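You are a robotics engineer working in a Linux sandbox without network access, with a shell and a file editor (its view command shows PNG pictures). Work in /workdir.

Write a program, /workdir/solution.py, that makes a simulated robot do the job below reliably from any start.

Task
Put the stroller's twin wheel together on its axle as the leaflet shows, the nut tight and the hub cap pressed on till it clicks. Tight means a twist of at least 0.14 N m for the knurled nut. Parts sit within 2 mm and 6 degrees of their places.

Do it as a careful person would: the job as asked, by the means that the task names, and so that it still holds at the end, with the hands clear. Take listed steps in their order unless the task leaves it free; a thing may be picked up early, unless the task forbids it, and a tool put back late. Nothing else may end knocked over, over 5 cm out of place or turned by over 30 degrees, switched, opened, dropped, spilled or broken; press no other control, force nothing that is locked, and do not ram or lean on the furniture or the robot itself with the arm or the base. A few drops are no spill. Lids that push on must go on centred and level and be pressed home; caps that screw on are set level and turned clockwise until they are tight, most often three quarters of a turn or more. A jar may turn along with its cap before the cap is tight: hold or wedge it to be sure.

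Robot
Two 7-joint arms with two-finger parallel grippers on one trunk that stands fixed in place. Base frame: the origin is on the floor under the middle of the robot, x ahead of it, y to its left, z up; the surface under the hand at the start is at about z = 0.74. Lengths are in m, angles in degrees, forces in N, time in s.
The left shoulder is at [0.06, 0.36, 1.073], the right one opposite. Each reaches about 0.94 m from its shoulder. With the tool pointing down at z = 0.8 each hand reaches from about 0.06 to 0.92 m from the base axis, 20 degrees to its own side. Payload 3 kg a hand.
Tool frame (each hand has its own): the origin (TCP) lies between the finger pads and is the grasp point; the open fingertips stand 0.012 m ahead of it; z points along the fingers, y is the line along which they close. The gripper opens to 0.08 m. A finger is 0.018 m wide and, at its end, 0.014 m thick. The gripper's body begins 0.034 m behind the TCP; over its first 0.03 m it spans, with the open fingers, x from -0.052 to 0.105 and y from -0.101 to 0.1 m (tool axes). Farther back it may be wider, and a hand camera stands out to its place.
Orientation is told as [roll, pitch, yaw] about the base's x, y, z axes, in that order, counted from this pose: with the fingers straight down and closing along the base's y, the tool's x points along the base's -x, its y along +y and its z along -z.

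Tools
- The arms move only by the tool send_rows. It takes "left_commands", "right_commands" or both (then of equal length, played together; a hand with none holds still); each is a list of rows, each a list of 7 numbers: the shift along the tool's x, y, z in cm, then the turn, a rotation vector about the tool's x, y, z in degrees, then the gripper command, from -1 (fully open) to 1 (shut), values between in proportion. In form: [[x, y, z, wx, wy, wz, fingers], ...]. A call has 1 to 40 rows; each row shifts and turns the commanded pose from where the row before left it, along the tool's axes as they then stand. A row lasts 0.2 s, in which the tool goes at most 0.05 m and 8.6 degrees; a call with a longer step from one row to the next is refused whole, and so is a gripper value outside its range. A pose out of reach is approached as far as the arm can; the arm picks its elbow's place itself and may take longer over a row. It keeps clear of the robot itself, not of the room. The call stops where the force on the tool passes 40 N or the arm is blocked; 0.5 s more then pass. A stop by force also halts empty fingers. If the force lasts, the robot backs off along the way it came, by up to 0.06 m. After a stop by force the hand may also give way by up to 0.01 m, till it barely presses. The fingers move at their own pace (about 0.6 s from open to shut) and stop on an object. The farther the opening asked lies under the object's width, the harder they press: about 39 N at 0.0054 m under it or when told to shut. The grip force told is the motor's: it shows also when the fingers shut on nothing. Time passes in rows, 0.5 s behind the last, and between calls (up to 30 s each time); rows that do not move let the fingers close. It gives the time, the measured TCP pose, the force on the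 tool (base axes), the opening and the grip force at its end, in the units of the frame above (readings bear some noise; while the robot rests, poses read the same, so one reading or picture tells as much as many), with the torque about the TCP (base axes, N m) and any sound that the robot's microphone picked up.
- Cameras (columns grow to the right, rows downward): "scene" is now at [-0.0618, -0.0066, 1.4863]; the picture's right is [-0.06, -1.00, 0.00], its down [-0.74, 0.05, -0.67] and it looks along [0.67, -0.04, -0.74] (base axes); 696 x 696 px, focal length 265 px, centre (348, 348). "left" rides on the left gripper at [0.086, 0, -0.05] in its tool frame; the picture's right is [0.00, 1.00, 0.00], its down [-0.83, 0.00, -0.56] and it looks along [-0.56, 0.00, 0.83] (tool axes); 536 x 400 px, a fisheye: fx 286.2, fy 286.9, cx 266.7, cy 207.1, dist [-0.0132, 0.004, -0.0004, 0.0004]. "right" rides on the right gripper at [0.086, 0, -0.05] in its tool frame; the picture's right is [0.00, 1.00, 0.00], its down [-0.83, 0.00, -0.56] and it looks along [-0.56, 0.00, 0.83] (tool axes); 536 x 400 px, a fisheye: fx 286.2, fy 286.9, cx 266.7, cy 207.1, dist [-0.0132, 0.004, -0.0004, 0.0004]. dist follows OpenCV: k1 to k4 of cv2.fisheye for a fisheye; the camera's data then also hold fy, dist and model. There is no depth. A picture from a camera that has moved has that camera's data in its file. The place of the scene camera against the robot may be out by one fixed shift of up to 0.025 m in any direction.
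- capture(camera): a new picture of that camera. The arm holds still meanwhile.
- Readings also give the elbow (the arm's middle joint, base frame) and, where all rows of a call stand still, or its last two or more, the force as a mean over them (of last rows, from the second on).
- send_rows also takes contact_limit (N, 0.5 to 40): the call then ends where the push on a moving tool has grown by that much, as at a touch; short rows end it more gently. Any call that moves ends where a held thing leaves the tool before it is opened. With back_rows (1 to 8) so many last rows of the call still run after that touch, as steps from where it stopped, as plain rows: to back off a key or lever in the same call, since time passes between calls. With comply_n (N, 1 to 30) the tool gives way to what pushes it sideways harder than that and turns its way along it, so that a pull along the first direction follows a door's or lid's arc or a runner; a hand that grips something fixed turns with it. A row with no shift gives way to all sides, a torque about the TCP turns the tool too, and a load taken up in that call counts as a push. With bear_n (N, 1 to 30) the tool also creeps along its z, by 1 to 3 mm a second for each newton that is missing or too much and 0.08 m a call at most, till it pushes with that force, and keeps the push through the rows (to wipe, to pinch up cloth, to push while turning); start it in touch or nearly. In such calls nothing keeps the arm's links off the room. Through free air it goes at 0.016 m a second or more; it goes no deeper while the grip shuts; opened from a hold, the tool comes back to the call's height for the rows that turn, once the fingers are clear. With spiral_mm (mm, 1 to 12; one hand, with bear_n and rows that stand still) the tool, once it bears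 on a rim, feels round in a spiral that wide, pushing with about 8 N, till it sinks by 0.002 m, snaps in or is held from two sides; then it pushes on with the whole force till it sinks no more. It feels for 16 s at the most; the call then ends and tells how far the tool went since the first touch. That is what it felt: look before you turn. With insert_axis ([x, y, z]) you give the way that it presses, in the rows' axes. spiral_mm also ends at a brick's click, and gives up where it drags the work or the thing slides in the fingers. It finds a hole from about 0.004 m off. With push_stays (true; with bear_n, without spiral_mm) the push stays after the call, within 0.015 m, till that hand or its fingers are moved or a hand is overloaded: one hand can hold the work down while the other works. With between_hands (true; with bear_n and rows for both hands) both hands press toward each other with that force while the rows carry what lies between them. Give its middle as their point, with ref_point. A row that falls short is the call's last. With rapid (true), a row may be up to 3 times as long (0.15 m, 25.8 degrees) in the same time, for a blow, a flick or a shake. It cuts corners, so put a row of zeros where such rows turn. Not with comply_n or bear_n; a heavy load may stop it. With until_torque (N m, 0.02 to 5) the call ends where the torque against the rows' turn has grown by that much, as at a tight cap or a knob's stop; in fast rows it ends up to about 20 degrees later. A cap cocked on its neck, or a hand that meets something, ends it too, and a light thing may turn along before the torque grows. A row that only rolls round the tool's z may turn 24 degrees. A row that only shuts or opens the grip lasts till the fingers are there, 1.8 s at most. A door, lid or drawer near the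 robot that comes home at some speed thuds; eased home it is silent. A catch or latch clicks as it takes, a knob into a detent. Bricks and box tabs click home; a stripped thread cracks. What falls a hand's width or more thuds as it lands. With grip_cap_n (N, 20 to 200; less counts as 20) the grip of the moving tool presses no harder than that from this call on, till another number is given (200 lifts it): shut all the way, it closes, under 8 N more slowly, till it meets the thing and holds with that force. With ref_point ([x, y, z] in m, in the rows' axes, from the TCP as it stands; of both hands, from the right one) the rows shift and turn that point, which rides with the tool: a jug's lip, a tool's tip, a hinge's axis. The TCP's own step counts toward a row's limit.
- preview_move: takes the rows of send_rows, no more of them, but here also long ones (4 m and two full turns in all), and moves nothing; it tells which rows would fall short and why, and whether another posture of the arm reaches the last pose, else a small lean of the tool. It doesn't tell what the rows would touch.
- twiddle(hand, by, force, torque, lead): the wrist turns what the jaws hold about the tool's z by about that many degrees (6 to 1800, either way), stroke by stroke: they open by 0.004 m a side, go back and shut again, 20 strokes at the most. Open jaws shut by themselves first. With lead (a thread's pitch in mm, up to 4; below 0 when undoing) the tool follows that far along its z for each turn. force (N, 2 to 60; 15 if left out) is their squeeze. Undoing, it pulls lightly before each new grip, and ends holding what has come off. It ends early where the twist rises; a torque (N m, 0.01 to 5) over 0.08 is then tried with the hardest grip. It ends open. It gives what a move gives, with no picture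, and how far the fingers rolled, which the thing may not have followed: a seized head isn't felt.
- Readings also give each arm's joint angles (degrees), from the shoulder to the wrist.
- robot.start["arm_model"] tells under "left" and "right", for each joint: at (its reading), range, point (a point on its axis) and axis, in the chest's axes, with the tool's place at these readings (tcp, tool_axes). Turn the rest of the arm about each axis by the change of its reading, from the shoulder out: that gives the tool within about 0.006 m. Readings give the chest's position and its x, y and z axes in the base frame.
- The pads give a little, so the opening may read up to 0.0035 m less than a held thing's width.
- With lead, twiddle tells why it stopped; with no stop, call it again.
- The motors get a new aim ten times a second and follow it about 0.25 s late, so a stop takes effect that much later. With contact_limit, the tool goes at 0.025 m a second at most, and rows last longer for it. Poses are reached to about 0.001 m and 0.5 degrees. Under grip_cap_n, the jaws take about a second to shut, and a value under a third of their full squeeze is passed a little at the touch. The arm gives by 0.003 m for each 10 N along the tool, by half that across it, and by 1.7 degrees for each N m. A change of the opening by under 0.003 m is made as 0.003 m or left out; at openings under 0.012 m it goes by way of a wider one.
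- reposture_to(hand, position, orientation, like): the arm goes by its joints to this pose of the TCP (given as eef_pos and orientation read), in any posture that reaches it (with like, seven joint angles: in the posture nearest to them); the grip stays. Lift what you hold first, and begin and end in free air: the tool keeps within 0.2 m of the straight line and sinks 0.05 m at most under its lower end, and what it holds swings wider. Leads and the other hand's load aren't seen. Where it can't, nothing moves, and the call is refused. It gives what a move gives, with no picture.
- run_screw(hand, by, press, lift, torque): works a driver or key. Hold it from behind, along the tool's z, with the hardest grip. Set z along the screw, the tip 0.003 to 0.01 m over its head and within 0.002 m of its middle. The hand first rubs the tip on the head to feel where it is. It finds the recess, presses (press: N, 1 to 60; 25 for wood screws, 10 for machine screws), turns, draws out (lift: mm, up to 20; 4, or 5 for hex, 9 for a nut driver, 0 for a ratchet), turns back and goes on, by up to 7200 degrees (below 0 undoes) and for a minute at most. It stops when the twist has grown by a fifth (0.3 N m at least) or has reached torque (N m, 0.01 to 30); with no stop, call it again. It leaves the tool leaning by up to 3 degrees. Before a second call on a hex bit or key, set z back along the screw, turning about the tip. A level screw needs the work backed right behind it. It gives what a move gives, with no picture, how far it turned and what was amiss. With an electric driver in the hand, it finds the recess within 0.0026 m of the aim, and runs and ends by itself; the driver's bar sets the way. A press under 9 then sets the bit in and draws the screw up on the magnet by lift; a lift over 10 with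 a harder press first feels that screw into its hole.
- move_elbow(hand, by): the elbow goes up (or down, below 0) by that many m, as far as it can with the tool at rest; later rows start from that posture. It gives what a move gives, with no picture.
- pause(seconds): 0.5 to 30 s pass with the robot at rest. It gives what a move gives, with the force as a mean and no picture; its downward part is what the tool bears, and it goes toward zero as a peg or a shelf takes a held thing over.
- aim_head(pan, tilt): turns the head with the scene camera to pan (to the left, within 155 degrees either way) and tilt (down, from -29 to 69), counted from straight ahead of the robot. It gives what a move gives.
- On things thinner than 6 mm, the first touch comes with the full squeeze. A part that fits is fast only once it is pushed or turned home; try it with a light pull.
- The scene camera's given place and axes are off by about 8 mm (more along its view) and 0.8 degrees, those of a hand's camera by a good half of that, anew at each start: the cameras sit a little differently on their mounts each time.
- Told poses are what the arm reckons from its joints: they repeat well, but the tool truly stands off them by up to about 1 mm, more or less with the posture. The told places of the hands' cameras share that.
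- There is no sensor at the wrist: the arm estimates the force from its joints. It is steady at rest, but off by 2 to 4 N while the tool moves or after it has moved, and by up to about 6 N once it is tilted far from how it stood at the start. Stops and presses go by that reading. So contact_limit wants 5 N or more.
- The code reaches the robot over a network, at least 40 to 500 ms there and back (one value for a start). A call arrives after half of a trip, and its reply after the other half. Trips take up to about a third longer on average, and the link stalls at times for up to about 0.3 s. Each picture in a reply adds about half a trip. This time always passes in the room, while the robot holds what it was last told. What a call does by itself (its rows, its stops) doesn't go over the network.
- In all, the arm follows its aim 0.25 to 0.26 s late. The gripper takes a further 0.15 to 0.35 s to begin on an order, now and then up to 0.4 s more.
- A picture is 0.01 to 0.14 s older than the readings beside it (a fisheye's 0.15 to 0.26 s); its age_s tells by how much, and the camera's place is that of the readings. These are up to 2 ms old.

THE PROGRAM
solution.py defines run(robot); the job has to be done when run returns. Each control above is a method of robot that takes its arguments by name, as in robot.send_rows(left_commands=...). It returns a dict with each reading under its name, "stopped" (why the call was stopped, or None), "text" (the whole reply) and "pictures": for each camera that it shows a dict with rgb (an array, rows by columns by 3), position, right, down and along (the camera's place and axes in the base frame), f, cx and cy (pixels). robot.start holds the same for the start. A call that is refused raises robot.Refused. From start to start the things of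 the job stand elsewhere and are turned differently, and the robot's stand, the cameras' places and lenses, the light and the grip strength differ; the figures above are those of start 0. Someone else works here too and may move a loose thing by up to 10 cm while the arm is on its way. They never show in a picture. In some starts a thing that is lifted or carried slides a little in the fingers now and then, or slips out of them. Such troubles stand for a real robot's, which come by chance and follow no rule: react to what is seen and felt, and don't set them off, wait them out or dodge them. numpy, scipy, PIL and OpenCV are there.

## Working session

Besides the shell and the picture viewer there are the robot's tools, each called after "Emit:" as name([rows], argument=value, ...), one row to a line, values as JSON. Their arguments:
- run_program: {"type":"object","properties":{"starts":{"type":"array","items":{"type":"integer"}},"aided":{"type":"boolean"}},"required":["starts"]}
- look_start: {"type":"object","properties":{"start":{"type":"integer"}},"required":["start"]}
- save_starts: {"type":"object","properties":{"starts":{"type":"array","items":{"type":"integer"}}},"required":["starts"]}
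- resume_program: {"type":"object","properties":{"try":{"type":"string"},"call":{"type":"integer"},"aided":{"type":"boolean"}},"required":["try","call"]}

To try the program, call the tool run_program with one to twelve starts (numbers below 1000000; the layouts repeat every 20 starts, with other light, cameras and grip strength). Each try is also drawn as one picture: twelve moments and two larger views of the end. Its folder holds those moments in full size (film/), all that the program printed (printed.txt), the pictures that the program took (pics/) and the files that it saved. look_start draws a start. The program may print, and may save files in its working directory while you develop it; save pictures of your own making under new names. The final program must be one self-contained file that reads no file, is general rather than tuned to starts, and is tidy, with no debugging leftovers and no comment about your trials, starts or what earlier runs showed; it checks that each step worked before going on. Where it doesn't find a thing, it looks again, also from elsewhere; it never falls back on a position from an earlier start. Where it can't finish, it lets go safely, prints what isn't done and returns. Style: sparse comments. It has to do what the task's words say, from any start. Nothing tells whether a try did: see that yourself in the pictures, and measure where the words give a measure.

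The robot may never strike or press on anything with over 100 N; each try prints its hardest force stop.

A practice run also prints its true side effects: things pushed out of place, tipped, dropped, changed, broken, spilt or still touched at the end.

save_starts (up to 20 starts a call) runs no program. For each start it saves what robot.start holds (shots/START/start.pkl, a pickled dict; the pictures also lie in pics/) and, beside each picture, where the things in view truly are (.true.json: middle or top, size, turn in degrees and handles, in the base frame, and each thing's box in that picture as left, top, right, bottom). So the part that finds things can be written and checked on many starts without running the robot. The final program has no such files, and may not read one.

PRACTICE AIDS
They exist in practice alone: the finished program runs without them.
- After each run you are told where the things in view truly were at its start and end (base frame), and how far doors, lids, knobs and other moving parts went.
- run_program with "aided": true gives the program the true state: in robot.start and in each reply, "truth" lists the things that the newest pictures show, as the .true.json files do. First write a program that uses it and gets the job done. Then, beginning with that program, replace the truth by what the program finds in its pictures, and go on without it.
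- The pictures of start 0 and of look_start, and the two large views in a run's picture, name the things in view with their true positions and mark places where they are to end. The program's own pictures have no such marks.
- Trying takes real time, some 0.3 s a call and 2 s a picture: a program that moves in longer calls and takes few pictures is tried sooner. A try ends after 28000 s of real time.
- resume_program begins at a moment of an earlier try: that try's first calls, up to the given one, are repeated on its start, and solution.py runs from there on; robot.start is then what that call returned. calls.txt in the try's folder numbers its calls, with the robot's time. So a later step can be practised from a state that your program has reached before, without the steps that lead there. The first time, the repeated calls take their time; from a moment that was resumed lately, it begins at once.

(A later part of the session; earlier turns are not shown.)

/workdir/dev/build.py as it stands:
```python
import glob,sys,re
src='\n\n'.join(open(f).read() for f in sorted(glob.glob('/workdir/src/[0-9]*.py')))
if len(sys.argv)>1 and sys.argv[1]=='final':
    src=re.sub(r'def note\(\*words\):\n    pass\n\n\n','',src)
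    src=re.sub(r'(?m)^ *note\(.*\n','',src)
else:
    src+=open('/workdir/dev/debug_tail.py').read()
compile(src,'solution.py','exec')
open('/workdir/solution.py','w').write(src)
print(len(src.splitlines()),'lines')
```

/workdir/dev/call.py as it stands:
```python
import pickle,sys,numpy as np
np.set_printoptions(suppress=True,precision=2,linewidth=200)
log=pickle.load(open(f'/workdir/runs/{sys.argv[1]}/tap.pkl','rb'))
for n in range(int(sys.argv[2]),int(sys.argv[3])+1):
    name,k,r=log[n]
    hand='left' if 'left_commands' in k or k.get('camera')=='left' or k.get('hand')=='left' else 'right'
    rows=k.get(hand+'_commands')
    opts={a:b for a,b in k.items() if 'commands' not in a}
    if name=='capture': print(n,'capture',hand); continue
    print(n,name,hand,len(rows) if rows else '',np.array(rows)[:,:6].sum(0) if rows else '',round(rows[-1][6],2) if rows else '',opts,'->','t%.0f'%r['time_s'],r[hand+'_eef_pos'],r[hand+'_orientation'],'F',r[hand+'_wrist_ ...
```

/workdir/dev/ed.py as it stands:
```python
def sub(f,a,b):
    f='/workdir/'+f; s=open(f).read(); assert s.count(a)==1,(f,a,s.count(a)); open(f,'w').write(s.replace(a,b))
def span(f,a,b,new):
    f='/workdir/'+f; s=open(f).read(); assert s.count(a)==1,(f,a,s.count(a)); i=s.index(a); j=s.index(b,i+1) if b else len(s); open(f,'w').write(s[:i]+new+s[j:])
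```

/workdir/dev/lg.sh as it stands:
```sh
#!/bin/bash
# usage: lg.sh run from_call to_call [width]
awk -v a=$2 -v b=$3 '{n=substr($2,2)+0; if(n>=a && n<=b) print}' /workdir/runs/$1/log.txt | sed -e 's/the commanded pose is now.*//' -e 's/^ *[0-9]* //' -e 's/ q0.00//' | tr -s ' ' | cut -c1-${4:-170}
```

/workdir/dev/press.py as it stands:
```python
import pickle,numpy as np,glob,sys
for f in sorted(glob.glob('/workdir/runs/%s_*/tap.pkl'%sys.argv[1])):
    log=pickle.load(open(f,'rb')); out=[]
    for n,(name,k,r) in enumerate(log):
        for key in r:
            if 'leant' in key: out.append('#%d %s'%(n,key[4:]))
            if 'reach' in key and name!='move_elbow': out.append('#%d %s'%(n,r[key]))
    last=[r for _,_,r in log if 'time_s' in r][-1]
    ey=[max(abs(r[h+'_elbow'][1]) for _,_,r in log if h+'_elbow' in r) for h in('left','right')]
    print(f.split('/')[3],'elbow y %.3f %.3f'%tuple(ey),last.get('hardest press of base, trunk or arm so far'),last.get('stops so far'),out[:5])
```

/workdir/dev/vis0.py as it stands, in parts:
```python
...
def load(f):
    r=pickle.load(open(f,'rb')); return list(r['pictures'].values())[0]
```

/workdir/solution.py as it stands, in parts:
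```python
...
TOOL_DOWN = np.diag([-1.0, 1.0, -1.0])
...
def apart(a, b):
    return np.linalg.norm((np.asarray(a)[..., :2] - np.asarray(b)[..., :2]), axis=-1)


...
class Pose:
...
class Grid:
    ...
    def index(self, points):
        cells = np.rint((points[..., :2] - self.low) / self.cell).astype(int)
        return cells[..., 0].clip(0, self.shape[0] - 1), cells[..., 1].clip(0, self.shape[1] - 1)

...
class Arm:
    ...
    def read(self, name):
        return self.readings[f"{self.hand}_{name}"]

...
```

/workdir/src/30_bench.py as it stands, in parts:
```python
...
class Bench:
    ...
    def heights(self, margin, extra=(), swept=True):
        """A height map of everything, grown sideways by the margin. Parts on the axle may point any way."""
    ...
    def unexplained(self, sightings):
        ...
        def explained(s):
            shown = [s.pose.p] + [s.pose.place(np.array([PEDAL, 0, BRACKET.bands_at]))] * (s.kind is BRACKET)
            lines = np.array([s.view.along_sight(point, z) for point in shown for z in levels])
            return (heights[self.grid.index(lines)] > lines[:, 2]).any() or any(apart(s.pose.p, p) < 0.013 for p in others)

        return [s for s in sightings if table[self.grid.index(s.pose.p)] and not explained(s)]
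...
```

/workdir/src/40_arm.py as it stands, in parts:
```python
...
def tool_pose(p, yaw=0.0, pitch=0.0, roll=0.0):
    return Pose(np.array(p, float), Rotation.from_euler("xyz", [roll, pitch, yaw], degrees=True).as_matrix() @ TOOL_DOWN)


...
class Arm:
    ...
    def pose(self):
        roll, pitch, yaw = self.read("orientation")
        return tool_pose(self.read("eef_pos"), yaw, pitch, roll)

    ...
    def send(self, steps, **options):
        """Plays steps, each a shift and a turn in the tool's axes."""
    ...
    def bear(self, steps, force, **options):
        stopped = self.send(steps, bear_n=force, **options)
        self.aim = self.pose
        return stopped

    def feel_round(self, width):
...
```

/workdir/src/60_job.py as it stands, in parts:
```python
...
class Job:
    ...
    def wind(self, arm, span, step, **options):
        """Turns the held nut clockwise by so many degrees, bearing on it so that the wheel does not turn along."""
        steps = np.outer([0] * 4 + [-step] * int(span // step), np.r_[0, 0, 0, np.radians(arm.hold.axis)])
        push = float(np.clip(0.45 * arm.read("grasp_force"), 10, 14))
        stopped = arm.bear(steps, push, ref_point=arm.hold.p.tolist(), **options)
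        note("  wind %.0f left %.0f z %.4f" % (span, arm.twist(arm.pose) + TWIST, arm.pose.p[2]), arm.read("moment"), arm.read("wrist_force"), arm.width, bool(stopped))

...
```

Emit:
run_program(starts=[3,83,200,201,205,206,208,211,213,216,217,219], aided=true)

```text
start 3: the program ran to its end; ended at 1690 s after 986 calls; force stops 0; side effects: none; picture: runs/022_start3/film.png
truly, at the start (base frame, m): axle wheel middle [0.668, 0.035, 0.807], turned -90.0 degrees; brake ring middle [0.585, 0.17, 0.754], turned -171.0 degrees; nylon washer middle [0.623, 0.26, 0.759], turned -90.0 degrees; ball bearing middle [0.693, 0.295, 0.761], turned -90.0 degrees; spacer sleeve middle [0.874, 0.257, 0.746], turned -91.0 degrees; ball bearing middle [0.693, 0.355, 0.761], turned -90.0 degrees; nylon washer middle [0.623, 0.315, 0.759], turned -90.0 degrees; loose wheel middle [0.767, -0.177, 0.763], turned -122.0 degrees; nylon washer middle [0.623, 0.37, 0.759], turned -90.0 degrees; leg bracket middle [0.821, 0.135, 0.766], turned 108.0 degrees; knurled nut middle [0.552, -0.036, 0.753], turned 58.0 degrees; hub cap middle [0.706, -0.323, 0.765], turned 47.0 degrees; blue work board middle [0.708, 0.035, 0.749], turned -90.0 degrees
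truly, at the end (base frame, m): axle wheel middle [0.669, 0.037, 0.807], turned -91.0 degrees; brake ring middle [0.669, 0.037, 0.78], turned 154.0 degrees; loose wheel middle [0.669, 0.037, 0.838], turned -90.0 degrees; nylon washer middle [0.669, 0.037, 0.853], turned -134.0 degrees; leg bracket middle [0.669, 0.039, 0.805], turned -72.0 degrees; knurled nut middle [0.669, 0.037, 0.862], turned -164.0 degrees; hub cap middle [0.669, 0.037, 0.859], turned 89.0 degrees
truly, parts that move: shoe proofer bottle trigger turns from 0 (shut) to 20 (open) degrees: -0 at the start, -0 to -0 on the way, -0 at the end
The twin wheel is assembled, with the nut tight and the cap clicked on.
cpu 34 s; flags:  281 #185 p38 !! stopped in row 5 (left hand): the held thing left the tool; the commanded pose is now the mea |  281 #185 p38 SETBACK the bearing slipped out of the fingers |  574 #349 p62 SETBACK the spacer sleeve is not where it was spirals 0

start 83: the program ran to its end; ended at 1626 s after 913 calls; force stops 0; side effects: none; picture: runs/022_start83/film.png
truly, at the start (base frame, m): axle wheel middle [0.668, 0.035, 0.807], turned -90.0 degrees; brake ring middle [0.585, 0.17, 0.754], turned -171.0 degrees; nylon washer middle [0.623, 0.26, 0.759], turned -90.0 degrees; ball bearing middle [0.693, 0.295, 0.761], turned -90.0 degrees; spacer sleeve middle [0.874, 0.258, 0.746], turned -91.0 degrees; ball bearing middle [0.693, 0.355, 0.761], turned -90.0 degrees; nylon washer middle [0.623, 0.315, 0.759], turned -90.0 degrees; loose wheel middle [0.767, -0.177, 0.763], turned -122.0 degrees; nylon washer middle [0.623, 0.37, 0.759], turned -90.0 degrees; leg bracket middle [0.821, 0.135, 0.766], turned 108.0 degrees; knurled nut middle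 [0.552, -0.035, 0.753], turned 58.0 degrees; hub cap middle [0.706, -0.323, 0.765], turned 47.0 degrees; blue work board middle [0.708, 0.035, 0.749], turned -90.0 degrees
truly, at the end (base frame, m): axle wheel middle [0.668, 0.038, 0.807], turned -98.0 degrees; brake ring middle [0.669, 0.039, 0.78], turned 148.0 degrees; loose wheel middle [0.669, 0.039, 0.838], turned -96.0 degrees; nylon washer middle [0.668, 0.038, 0.853], turned -152.0 degrees; leg bracket middle [0.67, 0.039, 0.805], turned -139.0 degrees; knurled nut middle [0.668, 0.038, 0.862], turned -174.0 degrees; hub cap middle [0.669, 0.039, 0.859], turned 90.0 degrees
truly, parts that move: shoe proofer bottle trigger turns from 0 (shut) to 20 (open) degrees: -0 at the start, -0 to -0 on the way, -0 at the end
The twin wheel is assembled, with the nut tight and the cap clicked on.
cpu 29 s; flags:  spirals 0

start 200: the program ran to its end; ended at 1409 s after 836 calls; force stops 0; side effects: none; picture: runs/022_start200/film.png
truly, at the start (base frame, m): axle wheel middle [0.618, -0.015, 0.807], turned -90.0 degrees; brake ring middle [0.481, 0.009, 0.744], turned 44.0 degrees; nylon washer middle [0.573, 0.21, 0.759], turned -90.0 degrees; ball bearing middle [0.643, 0.245, 0.761], turned -90.0 degrees; spacer sleeve middle [0.775, 0.257, 0.761], turned -20.0 degrees; ball bearing middle [0.643, 0.305, 0.761], turned -90.0 degrees; nylon washer middle [0.573, 0.265, 0.759], turned -90.0 degrees; loose wheel middle [0.693, -0.215, 0.763], turned -70.0 degrees; nylon washer middle [0.573, 0.32, 0.759], turned -90.0 degrees; leg bracket middle [0.763, 0.017, 0.766], turned -104.0 degrees; knurled nut middle [0.558, 0.091, 0.756], turned 163.0 degrees; hub cap middle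 [0.561, -0.407, 0.765], turned -38.0 degrees; blue work board middle [0.658, -0.015, 0.749], turned -90.0 degrees; twin wheel leaflet middle [0.939, -0.03, 0.873], turned -90.0 degrees
truly, at the end (base frame, m): axle wheel middle [0.619, -0.015, 0.807], turned -90.0 degrees; brake ring middle [0.619, -0.016, 0.78], turned -39.0 degrees; loose wheel middle [0.62, -0.016, 0.838], turned -48.0 degrees; leg bracket middle [0.62, -0.014, 0.805], turned -95.0 degrees; knurled nut middle [0.619, -0.015, 0.862], turned -65.0 degrees; hub cap middle [0.62, -0.016, 0.859], turned 14.0 degrees
truly, parts that move: shoe proofer bottle trigger turns from 0 (shut) to 20 (open) degrees: -0 at the start, -0 to -0 on the way, -0 at the end
The twin wheel is assembled, with the nut tight and the cap clicked on.
cpu 25 s; flags:  spirals 0

start 201: the program ran to its end; ended at 1310 s after 897 calls; force stops 0; side effects: none; picture: runs/022_start201/film.png
truly, at the start (base frame, m): axle wheel middle [0.606, -0.086, 0.807], turned -99.0 degrees; brake ring middle [0.693, 0.039, 0.754], turned 87.0 degrees; nylon washer middle [0.623, 0.16, 0.759], turned -90.0 degrees; ball bearing middle [0.693, 0.195, 0.761], turned -90.0 degrees; spacer sleeve middle [0.802, 0.23, 0.761], turned -105.0 degrees; ball bearing middle [0.693, 0.255, 0.761], turned -90.0 degrees; nylon washer middle [0.623, 0.215, 0.759], turned -90.0 degrees; loose wheel middle [0.781, -0.239, 0.763], turned 85.0 degrees; nylon washer middle [0.623, 0.27, 0.759], turned -90.0 degrees; leg bracket middle [0.796, 0.036, 0.766], turned -68.0 degrees; knurled nut middle [0.612, 0.027, 0.756], turned 64.0 degrees; hub cap middle [0.548, -0.372, 0.762], turned 131.0 degrees; blue work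 board middle [0.708, -0.065, 0.749], turned -90.0 degrees; twin wheel leaflet middle [0.983, -0.093, 0.873], turned -93.0 degrees
truly, at the end (base frame, m): axle wheel middle [0.45, -0.05, 0.797], turned 149.0 degrees; brake ring middle [0.449, -0.05, 0.77], turned -46.0 degrees; loose wheel middle [0.45, -0.05, 0.828], turned 18.0 degrees; leg bracket middle [0.451, -0.051, 0.795], turned 149.0 degrees; knurled nut middle [0.45, -0.05, 0.852], turned 152.0 degrees; hub cap middle [0.45, -0.05, 0.849], turned -133.0 degrees; blue work board middle [0.708, -0.065, 0.749], turned -90.0 degrees
The twin wheel is assembled, with the nut tight and the cap clicked on.
cpu 28 s; flags:  367 #280 p54 !! stopped in row 4 (left hand): the held thing left the tool; the commanded pose is now the mea |  367 #280 p54 SETBACK the knurled nut slipped out of the fingers |  543 #388 p70 !! stopped in row 2 (left hand): the held thing left the tool; the commanded pose is now the mea |  543 #388 p70 SETBACK the bearing slipped out of the fingers spirals 1

start 205: the program ran to its end; ended at 1229 s after 792 calls; force stops 0; side effects: none; picture: runs/022_start205/film.png
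truly, at the start (base frame, m): axle wheel middle [0.604, -0.003, 0.807], turned 89.0 degrees; brake ring middle [0.434, 0.047, 0.744], turned -163.0 degrees; nylon washer middle [0.573, 0.21, 0.759], turned -90.0 degrees; ball bearing middle [0.643, 0.245, 0.761], turned -90.0 degrees; spacer sleeve middle [0.598, 0.166, 0.761], turned -71.0 degrees; ball bearing middle [0.643, 0.305, 0.761], turned -90.0 degrees; nylon washer middle [0.573, 0.265, 0.759], turned -90.0 degrees; loose wheel middle [0.667, -0.205, 0.763], turned 30.0 degrees; nylon washer middle [0.573, 0.32, 0.759], turned -90.0 degrees; leg bracket middle [0.766, 0.194, 0.766], turned 86.0 degrees; knurled nut middle [0.514, -0.13, 0.756], turned 51.0 degrees; hub cap middle [0.489, -0.317, 0.76], turned -166.0 degrees; blue work board middle [0.658, -0.015, 0.749], turned -90.0 degrees; orange toddler top middle [0.929, 0.368, 0.764], its own corners (two of the hem, then the upper outer ends) [[0.942, 0.465, 0.745], [1.017, 0.282, 0.743], [0.953, 0.325, 0.748], [0.874, 0.363, 0.743]], the middle of its top edge [0.995, 0.392, 0.741], 20% lying open
truly, at the end (base frame, m): axle wheel middle [0.605, -0.002, 0.807], turned 89.0 degrees; brake ring middle [0.605, -0.002, 0.78], turned -167.0 degrees; loose wheel middle [0.604, -0.002, 0.838], turned 63.0 degrees; nylon washer middle [0.604, -0.002, 0.853], turned 166.0 degrees; leg bracket middle [0.604, -0.001, 0.805], turned -48.0 degrees; knurled nut middle [0.605, -0.002, 0.862], turned -166.0 degrees; hub cap middle [0.604, -0.002, 0.859], turned -90.0 degrees
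The twin wheel is assembled, with the nut tight and the cap clicked on.
cpu 23 s; flags:  spirals 2

start 206: the program ran to its end; ended at 1278 s after 829 calls; force stops 0; side effects: none; picture: runs/022_start206/film.png
truly, at the start (base frame, m): axle wheel middle [0.482, -0.117, 0.804], turned -137.0 degrees; brake ring middle [0.405, 0.034, 0.744], turned 23.0 degrees; nylon washer middle [0.573, 0.16, 0.759], turned -90.0 degrees; ball bearing middle [0.643, 0.195, 0.761], turned -90.0 degrees; spacer sleeve middle [0.633, 0.151, 0.761], turned 81.0 degrees; ball bearing middle [0.643, 0.255, 0.761], turned -90.0 degrees; nylon washer middle [0.573, 0.215, 0.759], turned -90.0 degrees; loose wheel middle [0.693, -0.265, 0.763], turned -70.0 degrees; nylon washer middle [0.573, 0.27, 0.759], turned -90.0 degrees; leg bracket middle [0.71, 0.063, 0.766], turned -14.0 degrees; knurled nut middle [0.509, 0.018, 0.756], turned 118.0 degrees; hub cap middle [0.574, -0.418, 0.765], turned 104.0 degrees; blue work board middle [0.658, -0.065, 0.749], turned -90.0 degrees; twin wheel leaflet middle [0.936, -0.037, 0.873], turned -92.0 degrees
truly, at the end (base frame, m): axle wheel middle [0.61, -0.077, 0.807], turned -136.0 degrees; brake ring middle [0.61, -0.077, 0.78], turned 20.0 degrees; loose wheel middle [0.61, -0.077, 0.838], turned -61.0 degrees; nylon washer middle [0.61, -0.077, 0.853], turned -137.0 degrees; leg bracket middle [0.61, -0.076, 0.805], turned -89.0 degrees; knurled nut middle [0.61, -0.077, 0.862], turned -45.0 degrees; hub cap middle [0.61, -0.077, 0.859], turned 156.0 degrees; blue work board middle [0.659, -0.064, 0.749], turned -90.0 degrees
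The twin wheel is assembled, with the nut tight and the cap clicked on.
cpu 24 s; flags:  spirals 5

start 208: the program ran to its end; ended at 1560 s after 902 calls; force stops 1, the hardest at 40 N; side effects: none; picture: runs/022_start208/film.png
truly, at the start (base frame, m): axle wheel middle [0.576, 0.07, 0.804], turned 138.0 degrees; brake ring middle [0.546, -0.105, 0.744], turned 91.0 degrees; nylon washer middle [0.673, 0.21, 0.759], turned -90.0 degrees; ball bearing middle [0.743, 0.245, 0.761], turned -90.0 degrees; spacer sleeve middle [0.721, 0.191, 0.761], turned -102.0 degrees; ball bearing middle [0.743, 0.305, 0.761], turned -90.0 degrees; nylon washer middle [0.673, 0.265, 0.759], turned -90.0 degrees; loose wheel middle [0.807, -0.179, 0.763], turned 89.0 degrees; nylon washer middle [0.673, 0.32, 0.759], turned -90.0 degrees; leg bracket middle [0.854, 0.155, 0.766], turned 85.0 degrees; knurled nut middle [0.697, -0.113, 0.756], turned 59.0 degrees; hub cap middle [0.619, -0.378, 0.765], turned 66.0 degrees; blue work board middle [0.758, -0.015, 0.749], turned -90.0 degrees
truly, at the end (base frame, m): axle wheel middle [0.501, 0.07, 0.797], turned 131.0 degrees; brake ring middle [0.502, 0.07, 0.77], turned 107.0 degrees; loose wheel middle [0.501, 0.071, 0.828], turned 115.0 degrees; nylon washer middle [0.501, 0.071, 0.843], turned -123.0 degrees; leg bracket middle [0.5, 0.071, 0.795], turned -56.0 degrees; knurled nut middle [0.501, 0.07, 0.852], turned -149.0 degrees; hub cap middle [0.501, 0.071, 0.849], turned 120.0 degrees
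The twin wheel is assembled, with the nut tight and the cap clicked on.
cpu 28 s; flags:  137 #92 p20 !! stopped in row 3 (left hand): the held thing left the tool; the commanded pose is now the meas |  137 #92 p20 SETBACK the axle wheel slipped out of the fingers |  804 #492 p85 !! stopped in row 7 (left hand): the held thing left the tool; the commanded pose is now the mea |  804 #492 p85 SETBACK the washer slipped out of the fingers |  944 #581 p100 !! stopped in row 3 (right hand): the held thing left the tool; the commanded pose is now the m |  944 #581 p100 SETBACK the loose wheel slipped out of the fingers spirals 3

start 211: the program ran to its end; ended at 1626 s after 814 calls; force stops 0; side effects: none; picture: runs/022_start211/film.png
truly, at the start (base frame, m): axle wheel middle [0.668, -0.065, 0.807], turned -90.0 degrees; brake ring middle [0.574, 0.067, 0.754], turned 75.0 degrees; nylon washer middle [0.623, 0.16, 0.759], turned -90.0 degrees; ball bearing middle [0.693, 0.195, 0.761], turned -90.0 degrees; spacer sleeve middle [0.835, 0.196, 0.761], turned -113.0 degrees; ball bearing middle [0.693, 0.255, 0.761], turned -90.0 degrees; nylon washer middle [0.623, 0.215, 0.759], turned -90.0 degrees; loose wheel middle [0.77, -0.257, 0.763], turned -116.0 degrees; nylon washer middle [0.623, 0.27, 0.759], turned -90.0 degrees; leg bracket middle [0.81, 0.02, 0.766], turned 80.0 degrees; knurled nut middle [0.513, -0.081, 0.746], turned 68.0 degrees; hub cap middle [0.592, -0.379, 0.765], turned 150.0 degrees; blue work board middle [0.708, -0.065, 0.749], turned -90.0 degrees
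truly, at the end (base frame, m): axle wheel middle [0.669, -0.064, 0.807], turned -86.0 degrees; brake ring middle [0.669, -0.063, 0.78], turned 58.0 degrees; loose wheel middle [0.669, -0.064, 0.838], turned -73.0 degrees; nylon washer middle [0.669, -0.064, 0.853], turned -126.0 degrees; leg bracket middle [0.668, -0.062, 0.805], turned -43.0 degrees; knurled nut middle [0.669, -0.064, 0.862], turned -111.0 degrees; hub cap middle [0.669, -0.064, 0.859], turned -164.0 degrees; blue work board middle [0.709, -0.065, 0.749], turned -90.0 degrees
The twin wheel is assembled, with the nut tight and the cap clicked on.
cpu 25 s; flags:  421 #234 p46 !! stopped in row 5 (left hand): the held thing left the tool; the commanded pose is now the mea |  421 #234 p46 SETBACK the spacer sleeve slipped out of the fingers |  624 #333 p62 SETBACK the leg bracket is not where it was spirals 1

start 213: the program ran to its end; ended at 1433 s after 902 calls; force stops 0; side effects: none; picture: runs/022_start213/film.png
truly, at the start (base frame, m): axle wheel middle [0.586, 0.014, 0.807], turned -178.0 degrees; brake ring middle [0.498, 0.14, 0.751], turned 135.0 degrees; nylon washer middle [0.573, 0.21, 0.759], turned -90.0 degrees; ball bearing middle [0.643, 0.245, 0.761], turned -90.0 degrees; spacer sleeve middle [0.79, 0.214, 0.761], turned 110.0 degrees; ball bearing middle [0.643, 0.305, 0.761], turned -90.0 degrees; nylon washer middle [0.573, 0.265, 0.759], turned -90.0 degrees; loose wheel middle [0.724, -0.177, 0.763], turned 77.0 degrees; nylon washer middle [0.573, 0.32, 0.759], turned -90.0 degrees; leg bracket middle [0.764, 0.043, 0.766], turned -118.0 degrees; knurled nut middle [0.536, -0.095, 0.756], turned 165.0 degrees; hub cap middle [0.602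, -0.348, 0.765], turned 94.0 degrees; blue work board middle [0.658, -0.015, 0.749], turned -90.0 degrees
truly, at the end (base frame, m): axle wheel middle [0.587, 0.016, 0.807], turned -176.0 degrees; brake ring middle [0.587, 0.016, 0.78], turned 47.0 degrees; loose wheel middle [0.587, 0.016, 0.838], turned 108.0 degrees; nylon washer middle [0.587, 0.016, 0.853], turned -122.0 degrees; leg bracket middle [0.588, 0.017, 0.805], turned -110.0 degrees; knurled nut middle [0.587, 0.016, 0.862], turned -26.0 degrees; hub cap middle [0.587, 0.016, 0.859], turned 134.0 degrees
The twin wheel is assembled, with the nut tight and the cap clicked on.
cpu 26 s; flags:  225 #156 p32 !! stopped in row 7 (left hand): the held thing left the tool; the commanded pose is now the mea |  225 #156 p32 SETBACK the washer slipped out of the fingers |  387 #265 p53 SETBACK the spacer sleeve is not where it was |  646 #429 p79 !! stopped in row 5 (left hand): the held thing left the tool; the commanded pose is now the mea |  646 #429 p79 SETBACK the bearing slipped out of the fingers spirals 2

start 216: the program ran to its end; ended at 1450 s after 877 calls; force stops 0; side effects: none; picture: runs/022_start216/film.png
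truly, at the start (base frame, m): axle wheel middle [0.489, -0.058, 0.805], turned -65.0 degrees; brake ring middle [0.564, 0.094, 0.754], turned -70.0 degrees; nylon washer middle [0.573, 0.16, 0.759], turned -90.0 degrees; ball bearing middle [0.643, 0.195, 0.761], turned -90.0 degrees; spacer sleeve middle [0.735, 0.327, 0.761], turned -74.0 degrees; ball bearing middle [0.643, 0.255, 0.761], turned -90.0 degrees; nylon washer middle [0.573, 0.215, 0.759], turned -90.0 degrees; loose wheel middle [0.682, -0.278, 0.763], turned -179.0 degrees; nylon washer middle [0.573, 0.27, 0.759], turned -90.0 degrees; leg bracket middle [0.781, -0.068, 0.766], turned 78.0 degrees; knurled nut middle [0.625, -0.049, 0.756], turned -16.0 degrees; hub cap middle [0.581, -0.434, 0.765], turned -73.0 degrees; blue work board middle [0.658, -0.065, 0.749], turned -90.0 degrees; orange toddler top middle [0.929, 0.318, 0.764], its own corners (two of the hem, then the upper outer ends) [[0.942, 0.414, 0.745], [1.017, 0.232, 0.743], [0.953, 0.275, 0.748], [0.874, 0.312, 0.743]], the middle of its top edge [0.995, 0.342, 0.741], 20% lying open
truly, at the end (base frame, m): axle wheel middle [0.413, -0.1, 0.797], turned -71.0 degrees; brake ring middle [0.414, -0.1, 0.77], turned -103.0 degrees; loose wheel middle [0.414, -0.1, 0.828], turned -143.0 degrees; nylon washer middle [0.414, -0.1, 0.843], turned -141.0 degrees; leg bracket middle [0.413, -0.099, 0.795], turned -73.0 degrees; knurled nut middle [0.413, -0.1, 0.852], turned 105.0 degrees; hub cap middle [0.414, -0.1, 0.849], turned -22.0 degrees; blue work board middle [0.658, -0.065, 0.749], turned -90.0 degrees
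truly, parts that move: shoe proofer bottle trigger turns from 0 (shut) to 20 (open) degrees: -0 at the start, -0 to -0 on the way, -0 at the end
The twin wheel is assembled, with the nut tight and the cap clicked on.
cpu 25 s; flags:  spirals 6

start 217: the program ran to its end; ended at 1236 s after 829 calls; force stops 0; side effects: none; picture: runs/022_start217/film.png
truly, at the start (base frame, m): axle wheel middle [0.668, -0.065, 0.807], turned -90.0 degrees; brake ring middle [0.667, 0.092, 0.754], turned -18.0 degrees; nylon washer middle [0.623, 0.16, 0.759], turned -90.0 degrees; ball bearing middle [0.693, 0.195, 0.761], turned -90.0 degrees; spacer sleeve middle [0.833, 0.168, 0.761], turned -16.0 degrees; ball bearing middle [0.693, 0.255, 0.761], turned -90.0 degrees; nylon washer middle [0.623, 0.215, 0.759], turned -90.0 degrees; loose wheel middle [0.743, -0.265, 0.763], turned -70.0 degrees; nylon washer middle [0.623, 0.27, 0.759], turned -90.0 degrees; leg bracket middle [0.778, 0.082, 0.766], turned -82.0 degrees; knurled nut middle [0.504, -0.061, 0.746], turned 58.0 degrees; hub cap middle [0.587, -0.35, 0.765], turned -144.0 degrees; blue work board middle [0.708, -0.065, 0.749], turned -90.0 degrees
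truly, at the end (base frame, m): axle wheel middle [0.67, -0.062, 0.807], turned -90.0 degrees; brake ring middle [0.669, -0.062, 0.78], turned -38.0 degrees; loose wheel middle [0.669, -0.062, 0.838], turned -49.0 degrees; nylon washer middle [0.67, -0.062, 0.853], turned -120.0 degrees; leg bracket middle [0.67, -0.061, 0.805], turned -102.0 degrees; knurled nut middle [0.67, -0.062, 0.862], turned -60.0 degrees; hub cap middle [0.669, -0.062, 0.859], turned -103.0 degrees; blue work board middle [0.709, -0.064, 0.749], turned -90.0 degrees
The twin wheel is assembled, with the nut tight and the cap clicked on.
cpu 23 s; flags:  756 #549 p100 !! stopped in row 3 (right hand): the held thing left the tool; the commanded pose is now the m |  756 #549 p100 SETBACK the knurled nut slipped out of the fingers spirals 1

start 219: the program ran to its end; ended at 1382 s after 899 calls; force stops 0; side effects: none; picture: runs/022_start219/film.png
truly, at the start (base frame, m): axle wheel middle [0.619, -0.07, 0.807], turned -90.0 degrees; brake ring middle [0.532, 0.052, 0.754], turned -88.0 degrees; nylon washer middle [0.572, 0.155, 0.759], turned -90.0 degrees; ball bearing middle [0.642, 0.191, 0.761], turned -90.0 degrees; spacer sleeve middle [0.574, 0.108, 0.761], turned 127.0 degrees; ball bearing middle [0.641, 0.251, 0.761], turned -90.0 degrees; nylon washer middle [0.572, 0.21, 0.759], turned -90.0 degrees; loose wheel middle [0.724, -0.266, 0.763], turned -163.0 degrees; nylon washer middle [0.571, 0.265, 0.759], turned -90.0 degrees; leg bracket middle [0.769, 0.06, 0.766], turned -110.0 degrees; knurled nut middle [0.502, -0.16, 0.752], turned 93.0 degrees; hub cap middle [0.498, -0.373, 0.761], turned -88.0 degrees; blue work board middle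 [0.659, -0.069, 0.749], turned -90.0 degrees
truly, at the end (base frame, m): axle wheel middle [0.619, -0.068, 0.807], turned -84.0 degrees; brake ring middle [0.619, -0.068, 0.78], turned -94.0 degrees; loose wheel middle [0.618, -0.068, 0.838], turned -115.0 degrees; nylon washer middle [0.619, -0.068, 0.853], turned -115.0 degrees; leg bracket middle [0.619, -0.066, 0.805], turned -88.0 degrees; knurled nut middle [0.619, -0.068, 0.862], turned -108.0 degrees; hub cap middle [0.618, -0.068, 0.859], turned 17.0 degrees; blue work board middle [0.66, -0.069, 0.749], turned -90.0 degrees
The twin wheel is assembled, with the nut tight and the cap clicked on.
cpu 26 s; flags:  113 #88 p22 SETBACK the brake ring is not where it was |  534 #370 p67 !! stopped in row 6 (left hand): the held thing left the tool; the commanded pose is now the mea |  534 #370 p67 SETBACK the leg bracket slipped out of the fingers spirals 0
```

```bash
cd /workdir/dev; export OMP_NUM_THREADS=1; python3 press.py 022; grep -n "40 N\|force" ../runs/022_start208/calls.txt | head -5; python3 - <<'E'
import pickle
log=pickle.load(open('/workdir/runs/022_start208/tap.pkl','rb'))
for n,(name,k,r) in enumerate(log):
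    s=r.get('stopped')
    if s and ('40' in s or 'force' in s or 'block' in s): print(n,name,{a:b for a,b in k.items() if 'commands' not in a},s[:260])
E
```

```text
022_start200 elbow y 0.387 0.386 None None []
022_start201 elbow y 0.398 0.377 None None []
022_start205 elbow y 0.385 0.384 None None []
022_start206 elbow y 0.386 0.379 None None []
022_start208 elbow y 0.389 0.381 None 1, the hardest at 40 N []
022_start211 elbow y 0.382 0.380 None None []
022_start213 elbow y 0.387 0.395 None None []
022_start216 elbow y 0.401 0.404 None None []
022_start217 elbow y 0.382 0.377 None None []
022_start219 elbow y 0.387 0.403 None None []
022_start3 elbow y 0.396 0.377 None None []
022_start83 elbow y 0.389 0.375 None None []
120 send_rows {'contact_limit': 6} stopped in row 17 (left hand): the force on the tool changed by as much as was asked; the commanded pose now lies on the row's line, as far along as the tool got
364 send_rows {'contact_limit': 6} stopped in row 17 (left hand): the force on the tool changed by as much as was asked; the commanded pose now lies on the row's line, as far along as the tool got
406 send_rows {'contact_limit': 6} stopped in row 34 (left hand): the force on the tool changed by as much as was asked; the commanded pose now lies on the row's line, as far along as the tool got
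407 send_rows {'bear_n': 7, 'spiral_mm': 2, 'insert_axis': [0.008726535498373935, 0.0, 0.9999619230641712]} stopped in row 2 (left hand): the force on the tool passed its limit at 40 N (the readings are from after the stop); the commanded pose is now the measured one
538 send_rows {'contact_limit': 6} stopped in row 9 (left hand): the force on the tool changed by as much as was asked; the commanded pose now lies on the row's line, as far along as the tool got
678 send_rows {'contact_limit': 6} stopped in row 11 (left hand): the force on the tool changed by as much as was asked; the commanded pose now lies on the row's line, as far along as the tool got
741 send_rows {'contact_limit': 6} stopped in row 9 (right hand): the force on the tool changed by as much as was asked; the commanded pose now lies on the row's line, as far along as the tool got
887 send_rows {'contact_limit': 8} stopped in row 26 (right hand): the force on the tool changed by as much as was asked; the commanded pose now lies on the row's line, as far along as the tool got
888 send_rows {'contact_limit': 14} stopped in row 10 (right hand): the force on the tool changed by as much as was asked; the commanded pose now lies on the row's line, as far along as the tool got
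```

```bash
cd /workdir; python3 dev/build.py final; awk 'length>120{print FILENAME": "FNR": "length}' solution.py; cat > dev/lint.py <<'E'
import ast,sys,re
src=open('/workdir/solution.py').read(); tree=ast.parse(src)
for f in ast.walk(tree):
    if isinstance(f,ast.FunctionDef):
        st={n.id for n in ast.walk(f) if isinstance(n,ast.Name) and isinstance(n.ctx,ast.Store)}|{a.arg for a in f.args.args}
        ld={n.id for n in ast.walk(f) if isinstance(n,ast.Name) and isinstance(n.ctx,ast.Load)}
        un=st-ld-{'_','self'}
        if un: print('unused in',f.name,un)
words=re.findall(r'\w+',src)
for n in ast.walk(tree):
    name=getattr(n,'name',None) if isinstance(n,(ast.FunctionDef,ast.ClassDef)) else n.id if isinstance(n,ast.Name) and n.id.isupper() else n.attr if isinstance(n,ast.Attribute) and isinstance(n.ctx,ast.Store) else None
    if name and words.count(name)<2 and not name.startswith('__'): print('once',name)
for n in tree.body:
    if isinstance(n,(ast.Import,ast.ImportFrom)):
        for a in n.names:
            if words.count(a.asname or a.name)<2: print('import',a.name)
E
python3 dev/lint.py
```

```text
1742 lines
solution.py: 786: 123
solution.py: 884: 121
unused in wind {'stopped'}
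```

```bash
cd /workdir/dev; export OMP_NUM_THREADS=1; cat > spir.py <<'E'
import glob,re,sys,collections
for f in sorted(glob.glob('/workdir/runs/0*/log.txt')):
    run=f.split('/')[-2]
    if int(run[:3])<int(sys.argv[1]): continue
    L=open(f).read().splitlines(); out=[]; part=''
    for i,l in enumerate(L):
        if ' == ' in l: part=l.split()[-1][:5]
        if 'SPIRAL' in l:
            p=L[i-1].split(); w=l.split()
            why='sank' if 'sank' in l else 'LIMIT' if 'limit' in l else ' '.join(w[11:16])
            out.append('%s:%s %s>%s %s|'%(part,p[3],p[5],w[4],why))
    print(run[4:],*out)
E
python3 spir.py 21; bash lg.sh 022_start208 385 420 170 | grep -v " dz "; python3 call.py 022_start208 400 410 200
```

```text
start10 ring:enter 2.5>48.4 sank| beari:enter 2.1>46.9 sank| wheel:enter 2.6>39.1 sank| washe:enter 1.9>8.7 |
start12 beari:enter 1.5>42.6 sank| wheel:enter 2.0>37.5 sank|
start15 washe:enter 2.7>40.9 sank| washe:enter 1.6>35.8 sank|
start2 wheel:sink 25.0>-0.3 | washe:enter 1.2>7.4 sank|
start3 washe:enter 2.3>44.9 sank|
start30 ring:enter 1.9>47.8 sank| beari:enter 2.1>46.9 |
start4
start43 sleev:enter 1.5>49.6 sank| beari:enter 1.9>42.8 sank|
start63 wheel:enter 2.2>37.8 sank| washe:enter 1.0>7.8 sank|
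start7 washe:enter 1.6>43.0 sank| sleev:enter 1.6>49.4 sank|
start200
start201 brack:sink 10.8>-4.1 |
start205 ring:enter 1.8>49.1 sank| sleev:enter 2.0>50.1 sank|
start206 ring:enter 2.0>48.4 sank| beari:enter 2.0>46.4 sank| brack:sink 10.8>-4.6 | beari:enter 1.5>42.9 sank| wheel:enter 3.0>38.6 sank|
start208 brack:sink 12.6>-4.5 LIMIT| washe:enter 1.5>38.9 sank| washe:enter 1.5>9.2 sank|
start211 washe:enter 1.3>38.6 sank|
start213 brack:sink 9.8>-5.0 sank| wheel:sink 25.2>0.1 sank|
start216 ring:enter 2.8>48.8 sank| washe:enter 0.9>42.5 sank| beari:enter 1.3>47.0 sank| sleev:enter 1.7>49.4 sank| beari:enter 1.4>43.3 sank| washe:enter 1.7>9.6 sank|
start217 sleev:enter 1.2>49.3 sank|
start219
start3
start83
#390 p69 took 0.037 [brack 0.733,0.103,0.7861 t0 err -0.1,4.0,20.1 T0]
#394 p69 posture [ 26. 13. 1. 126. -1. 41. -146.] [ 0.2 0.7 -0.2]
#401 p71 axle left moved [ 0.19 -0.4 ] share 0.51 [0.51 0.51]
#401 p71 in hand [-0.9 -0.5 0.1 -0.1 0.6 0. ] share 0.85 [brack 0.501,0.066,0.8838 t0 err 2.9,-1.4,-0.2 T0]
#403 p71 enter False 7.6 [-1.0, 1.2, -1.4]
#405 p72 in hand [-0.4 -0. 0.1 0.1 0. -0. ] share 0.81 [brack 0.501,0.065,0.8623 t0 err 2.4,-1.2,0.3 T1]
#405 p72 entered? off 0.3 sunk 7.7 tilt 0.0
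#406 p72 sink True 12.6 [-2.1, 0.4, -0.9]
#407 p72 SPIRAL -4.5 stopped in row 2 (left hand): the force on the tool passed its limit at 40 N (the readings are from after the stop); 
#418 p74 axle left moved [-0.93 -0.22] share 0.78 [0.78 0.78]
#418 p74 on axle -0.5 [brack 0.500,0.066,0.7945 t0 err 1.2,-1.0,-0.5 T1]
#418 p74 == bearing
400 send_rows left 2 [0. 0. 0. 0. 0. 0.] 1.0 {} -> t642 [0.5016, 0.0644, 0.9041] [0.0, 0.0, 141.2] F [-0.7, 2.1, 0.7] M [-0.22, -0.1, -0.02] w 0.037  
401 capture left
402 send_rows left 4 [ 0.14  0.07  1.09  0.09 -0.57  0.  ] 1.0 {} -> t644 [0.5023, 0.0633, 0.8933] [0.0, -0.5, 141.2] F [-1.1, 1.0, -1.4] M [0.04, -0.01, -0.04] w 0.037  
403 send_rows left 13 [0.01 0.   1.   0.   0.   0.  ] 1.0 {'contact_limit': 6} -> t648 [0.5025, 0.0633, 0.8827] [0.0, -0.5, 141.2] F [-1.0, 1.2, -1.4] M [-0.18, -0.07, -0.03] w 0.037  
404 send_rows left 2 [0. 0. 0. 0. 0. 0.] 1.0 {} -> t649 [0.5025, 0.0633, 0.8827] [0.0, -0.5, 141.2] F [-1.0, 1.1, -1.2] M [-0.17, -0.08, -0.03] w 0.037  
405 capture left
406 send_rows left 40 [0.05 0.01 5.87 0.   0.   0.  ] 1.0 {'contact_limit': 6} -> t657 [0.5022, 0.063, 0.8366] [0.0, -0.5, 141.2] F [-2.1, 0.4, -0.9] M [-0.01, -0.19, 0.09] w 0.0368 stopped in row 34 (left hand): the force on the tool changed by as much as was asked; the commanded pose now lies on the row's line, as far along as the tool got 
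407 send_rows left 2 [0. 0. 0. 0. 0. 0.] 1.0 {'bear_n': 7, 'spiral_mm': 2, 'insert_axis': [0.008726535498373935, 0.0, 0.9999619230641712]} -> t666 [0.5022, 0.0647, 0.8195] [-0.1, -0.4, 141.7] F [-1.0, 1.8, 1.4] M [-0.03, -0.03, -0.1] w 0.0368 stopped in row 2 (left hand): the force on the tool passed its limit at 40 N (the readings are from after the stop); the commanded pose is now the measured one 
408 send_rows left 2 [0. 0. 0. 0. 0. 0.] -0.21 {} -> t668 [0.5022, 0.0646, 0.8195] [-0.1, -0.3, 141.7] F [-0.6, 1.4, 0.7] M [-0.01, -0.02, -0.09] w 0.0488  
409 send_rows left 2 [0. 0. 0. 0. 0. 0.] -0.21 {} -> t669 [0.5022, 0.0647, 0.8195] [-0.1, -0.3, 141.7] F [-0.6, 1.4, 0.6] M [-0.01, -0.01, -0.09] w 0.0488  
410 send_rows left 6 [-0.02 -0.01 -3.    0.    0.   -0.  ] -0.21 {} -> t671 [0.5029, 0.0641, 0.849] [-0.1, -0.3, 141.7] F [-1.3, 1.0, 0.4] M [0.05, -0.03, -0.13] w 0.0488  
```

```bash
cd /workdir/dev; python3 - <<'E'
from ed import *
sub('src/60_job.py',"        stopped = arm.bear(steps, push,","        arm.bear(steps, push,")
sub('src/60_job.py',", arm.width, bool(stopped))",", arm.width, bool(arm.readings['stopped']))")
sub('src/40_arm.py','''        stopped = self.send(steps, bear_n=force, **options)
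        self.aim = self.pose
        return stopped
''','''        self.send(steps, bear_n=force, **options)
        self.aim = self.pose
''')
sub('src/30_bench.py','''            return (heights[self.grid.index(lines)] > lines[:, 2]).any() or any(apart(s.pose.p, p) < 0.013 for p in others)
''','''            hidden = (heights[self.grid.index(lines)] > lines[:, 2]).any()
            return hidden or any(apart(s.pose.p, p) < 0.013 for p in others)
''')
sub('src/40_arm.py','''    return Pose(np.array(p, float), Rotation.from_euler("xyz", [roll, pitch, yaw], degrees=True).as_matrix() @ TOOL_DOWN)
''','''    R = Rotation.from_euler("xyz", [roll, pitch, yaw], degrees=True).as_matrix()
    return Pose(np.array(p, float), R @ TOOL_DOWN)
''')
E
cd ..; python3 dev/build.py final; awk 'length>120{print FILENAME": "FNR": "length}' solution.py; python3 dev/lint.py; grep -n "note\|truth\|pickle\|open(" solution.py; cp solution.py dev/final_023.py
```

```text
1743 lines
```

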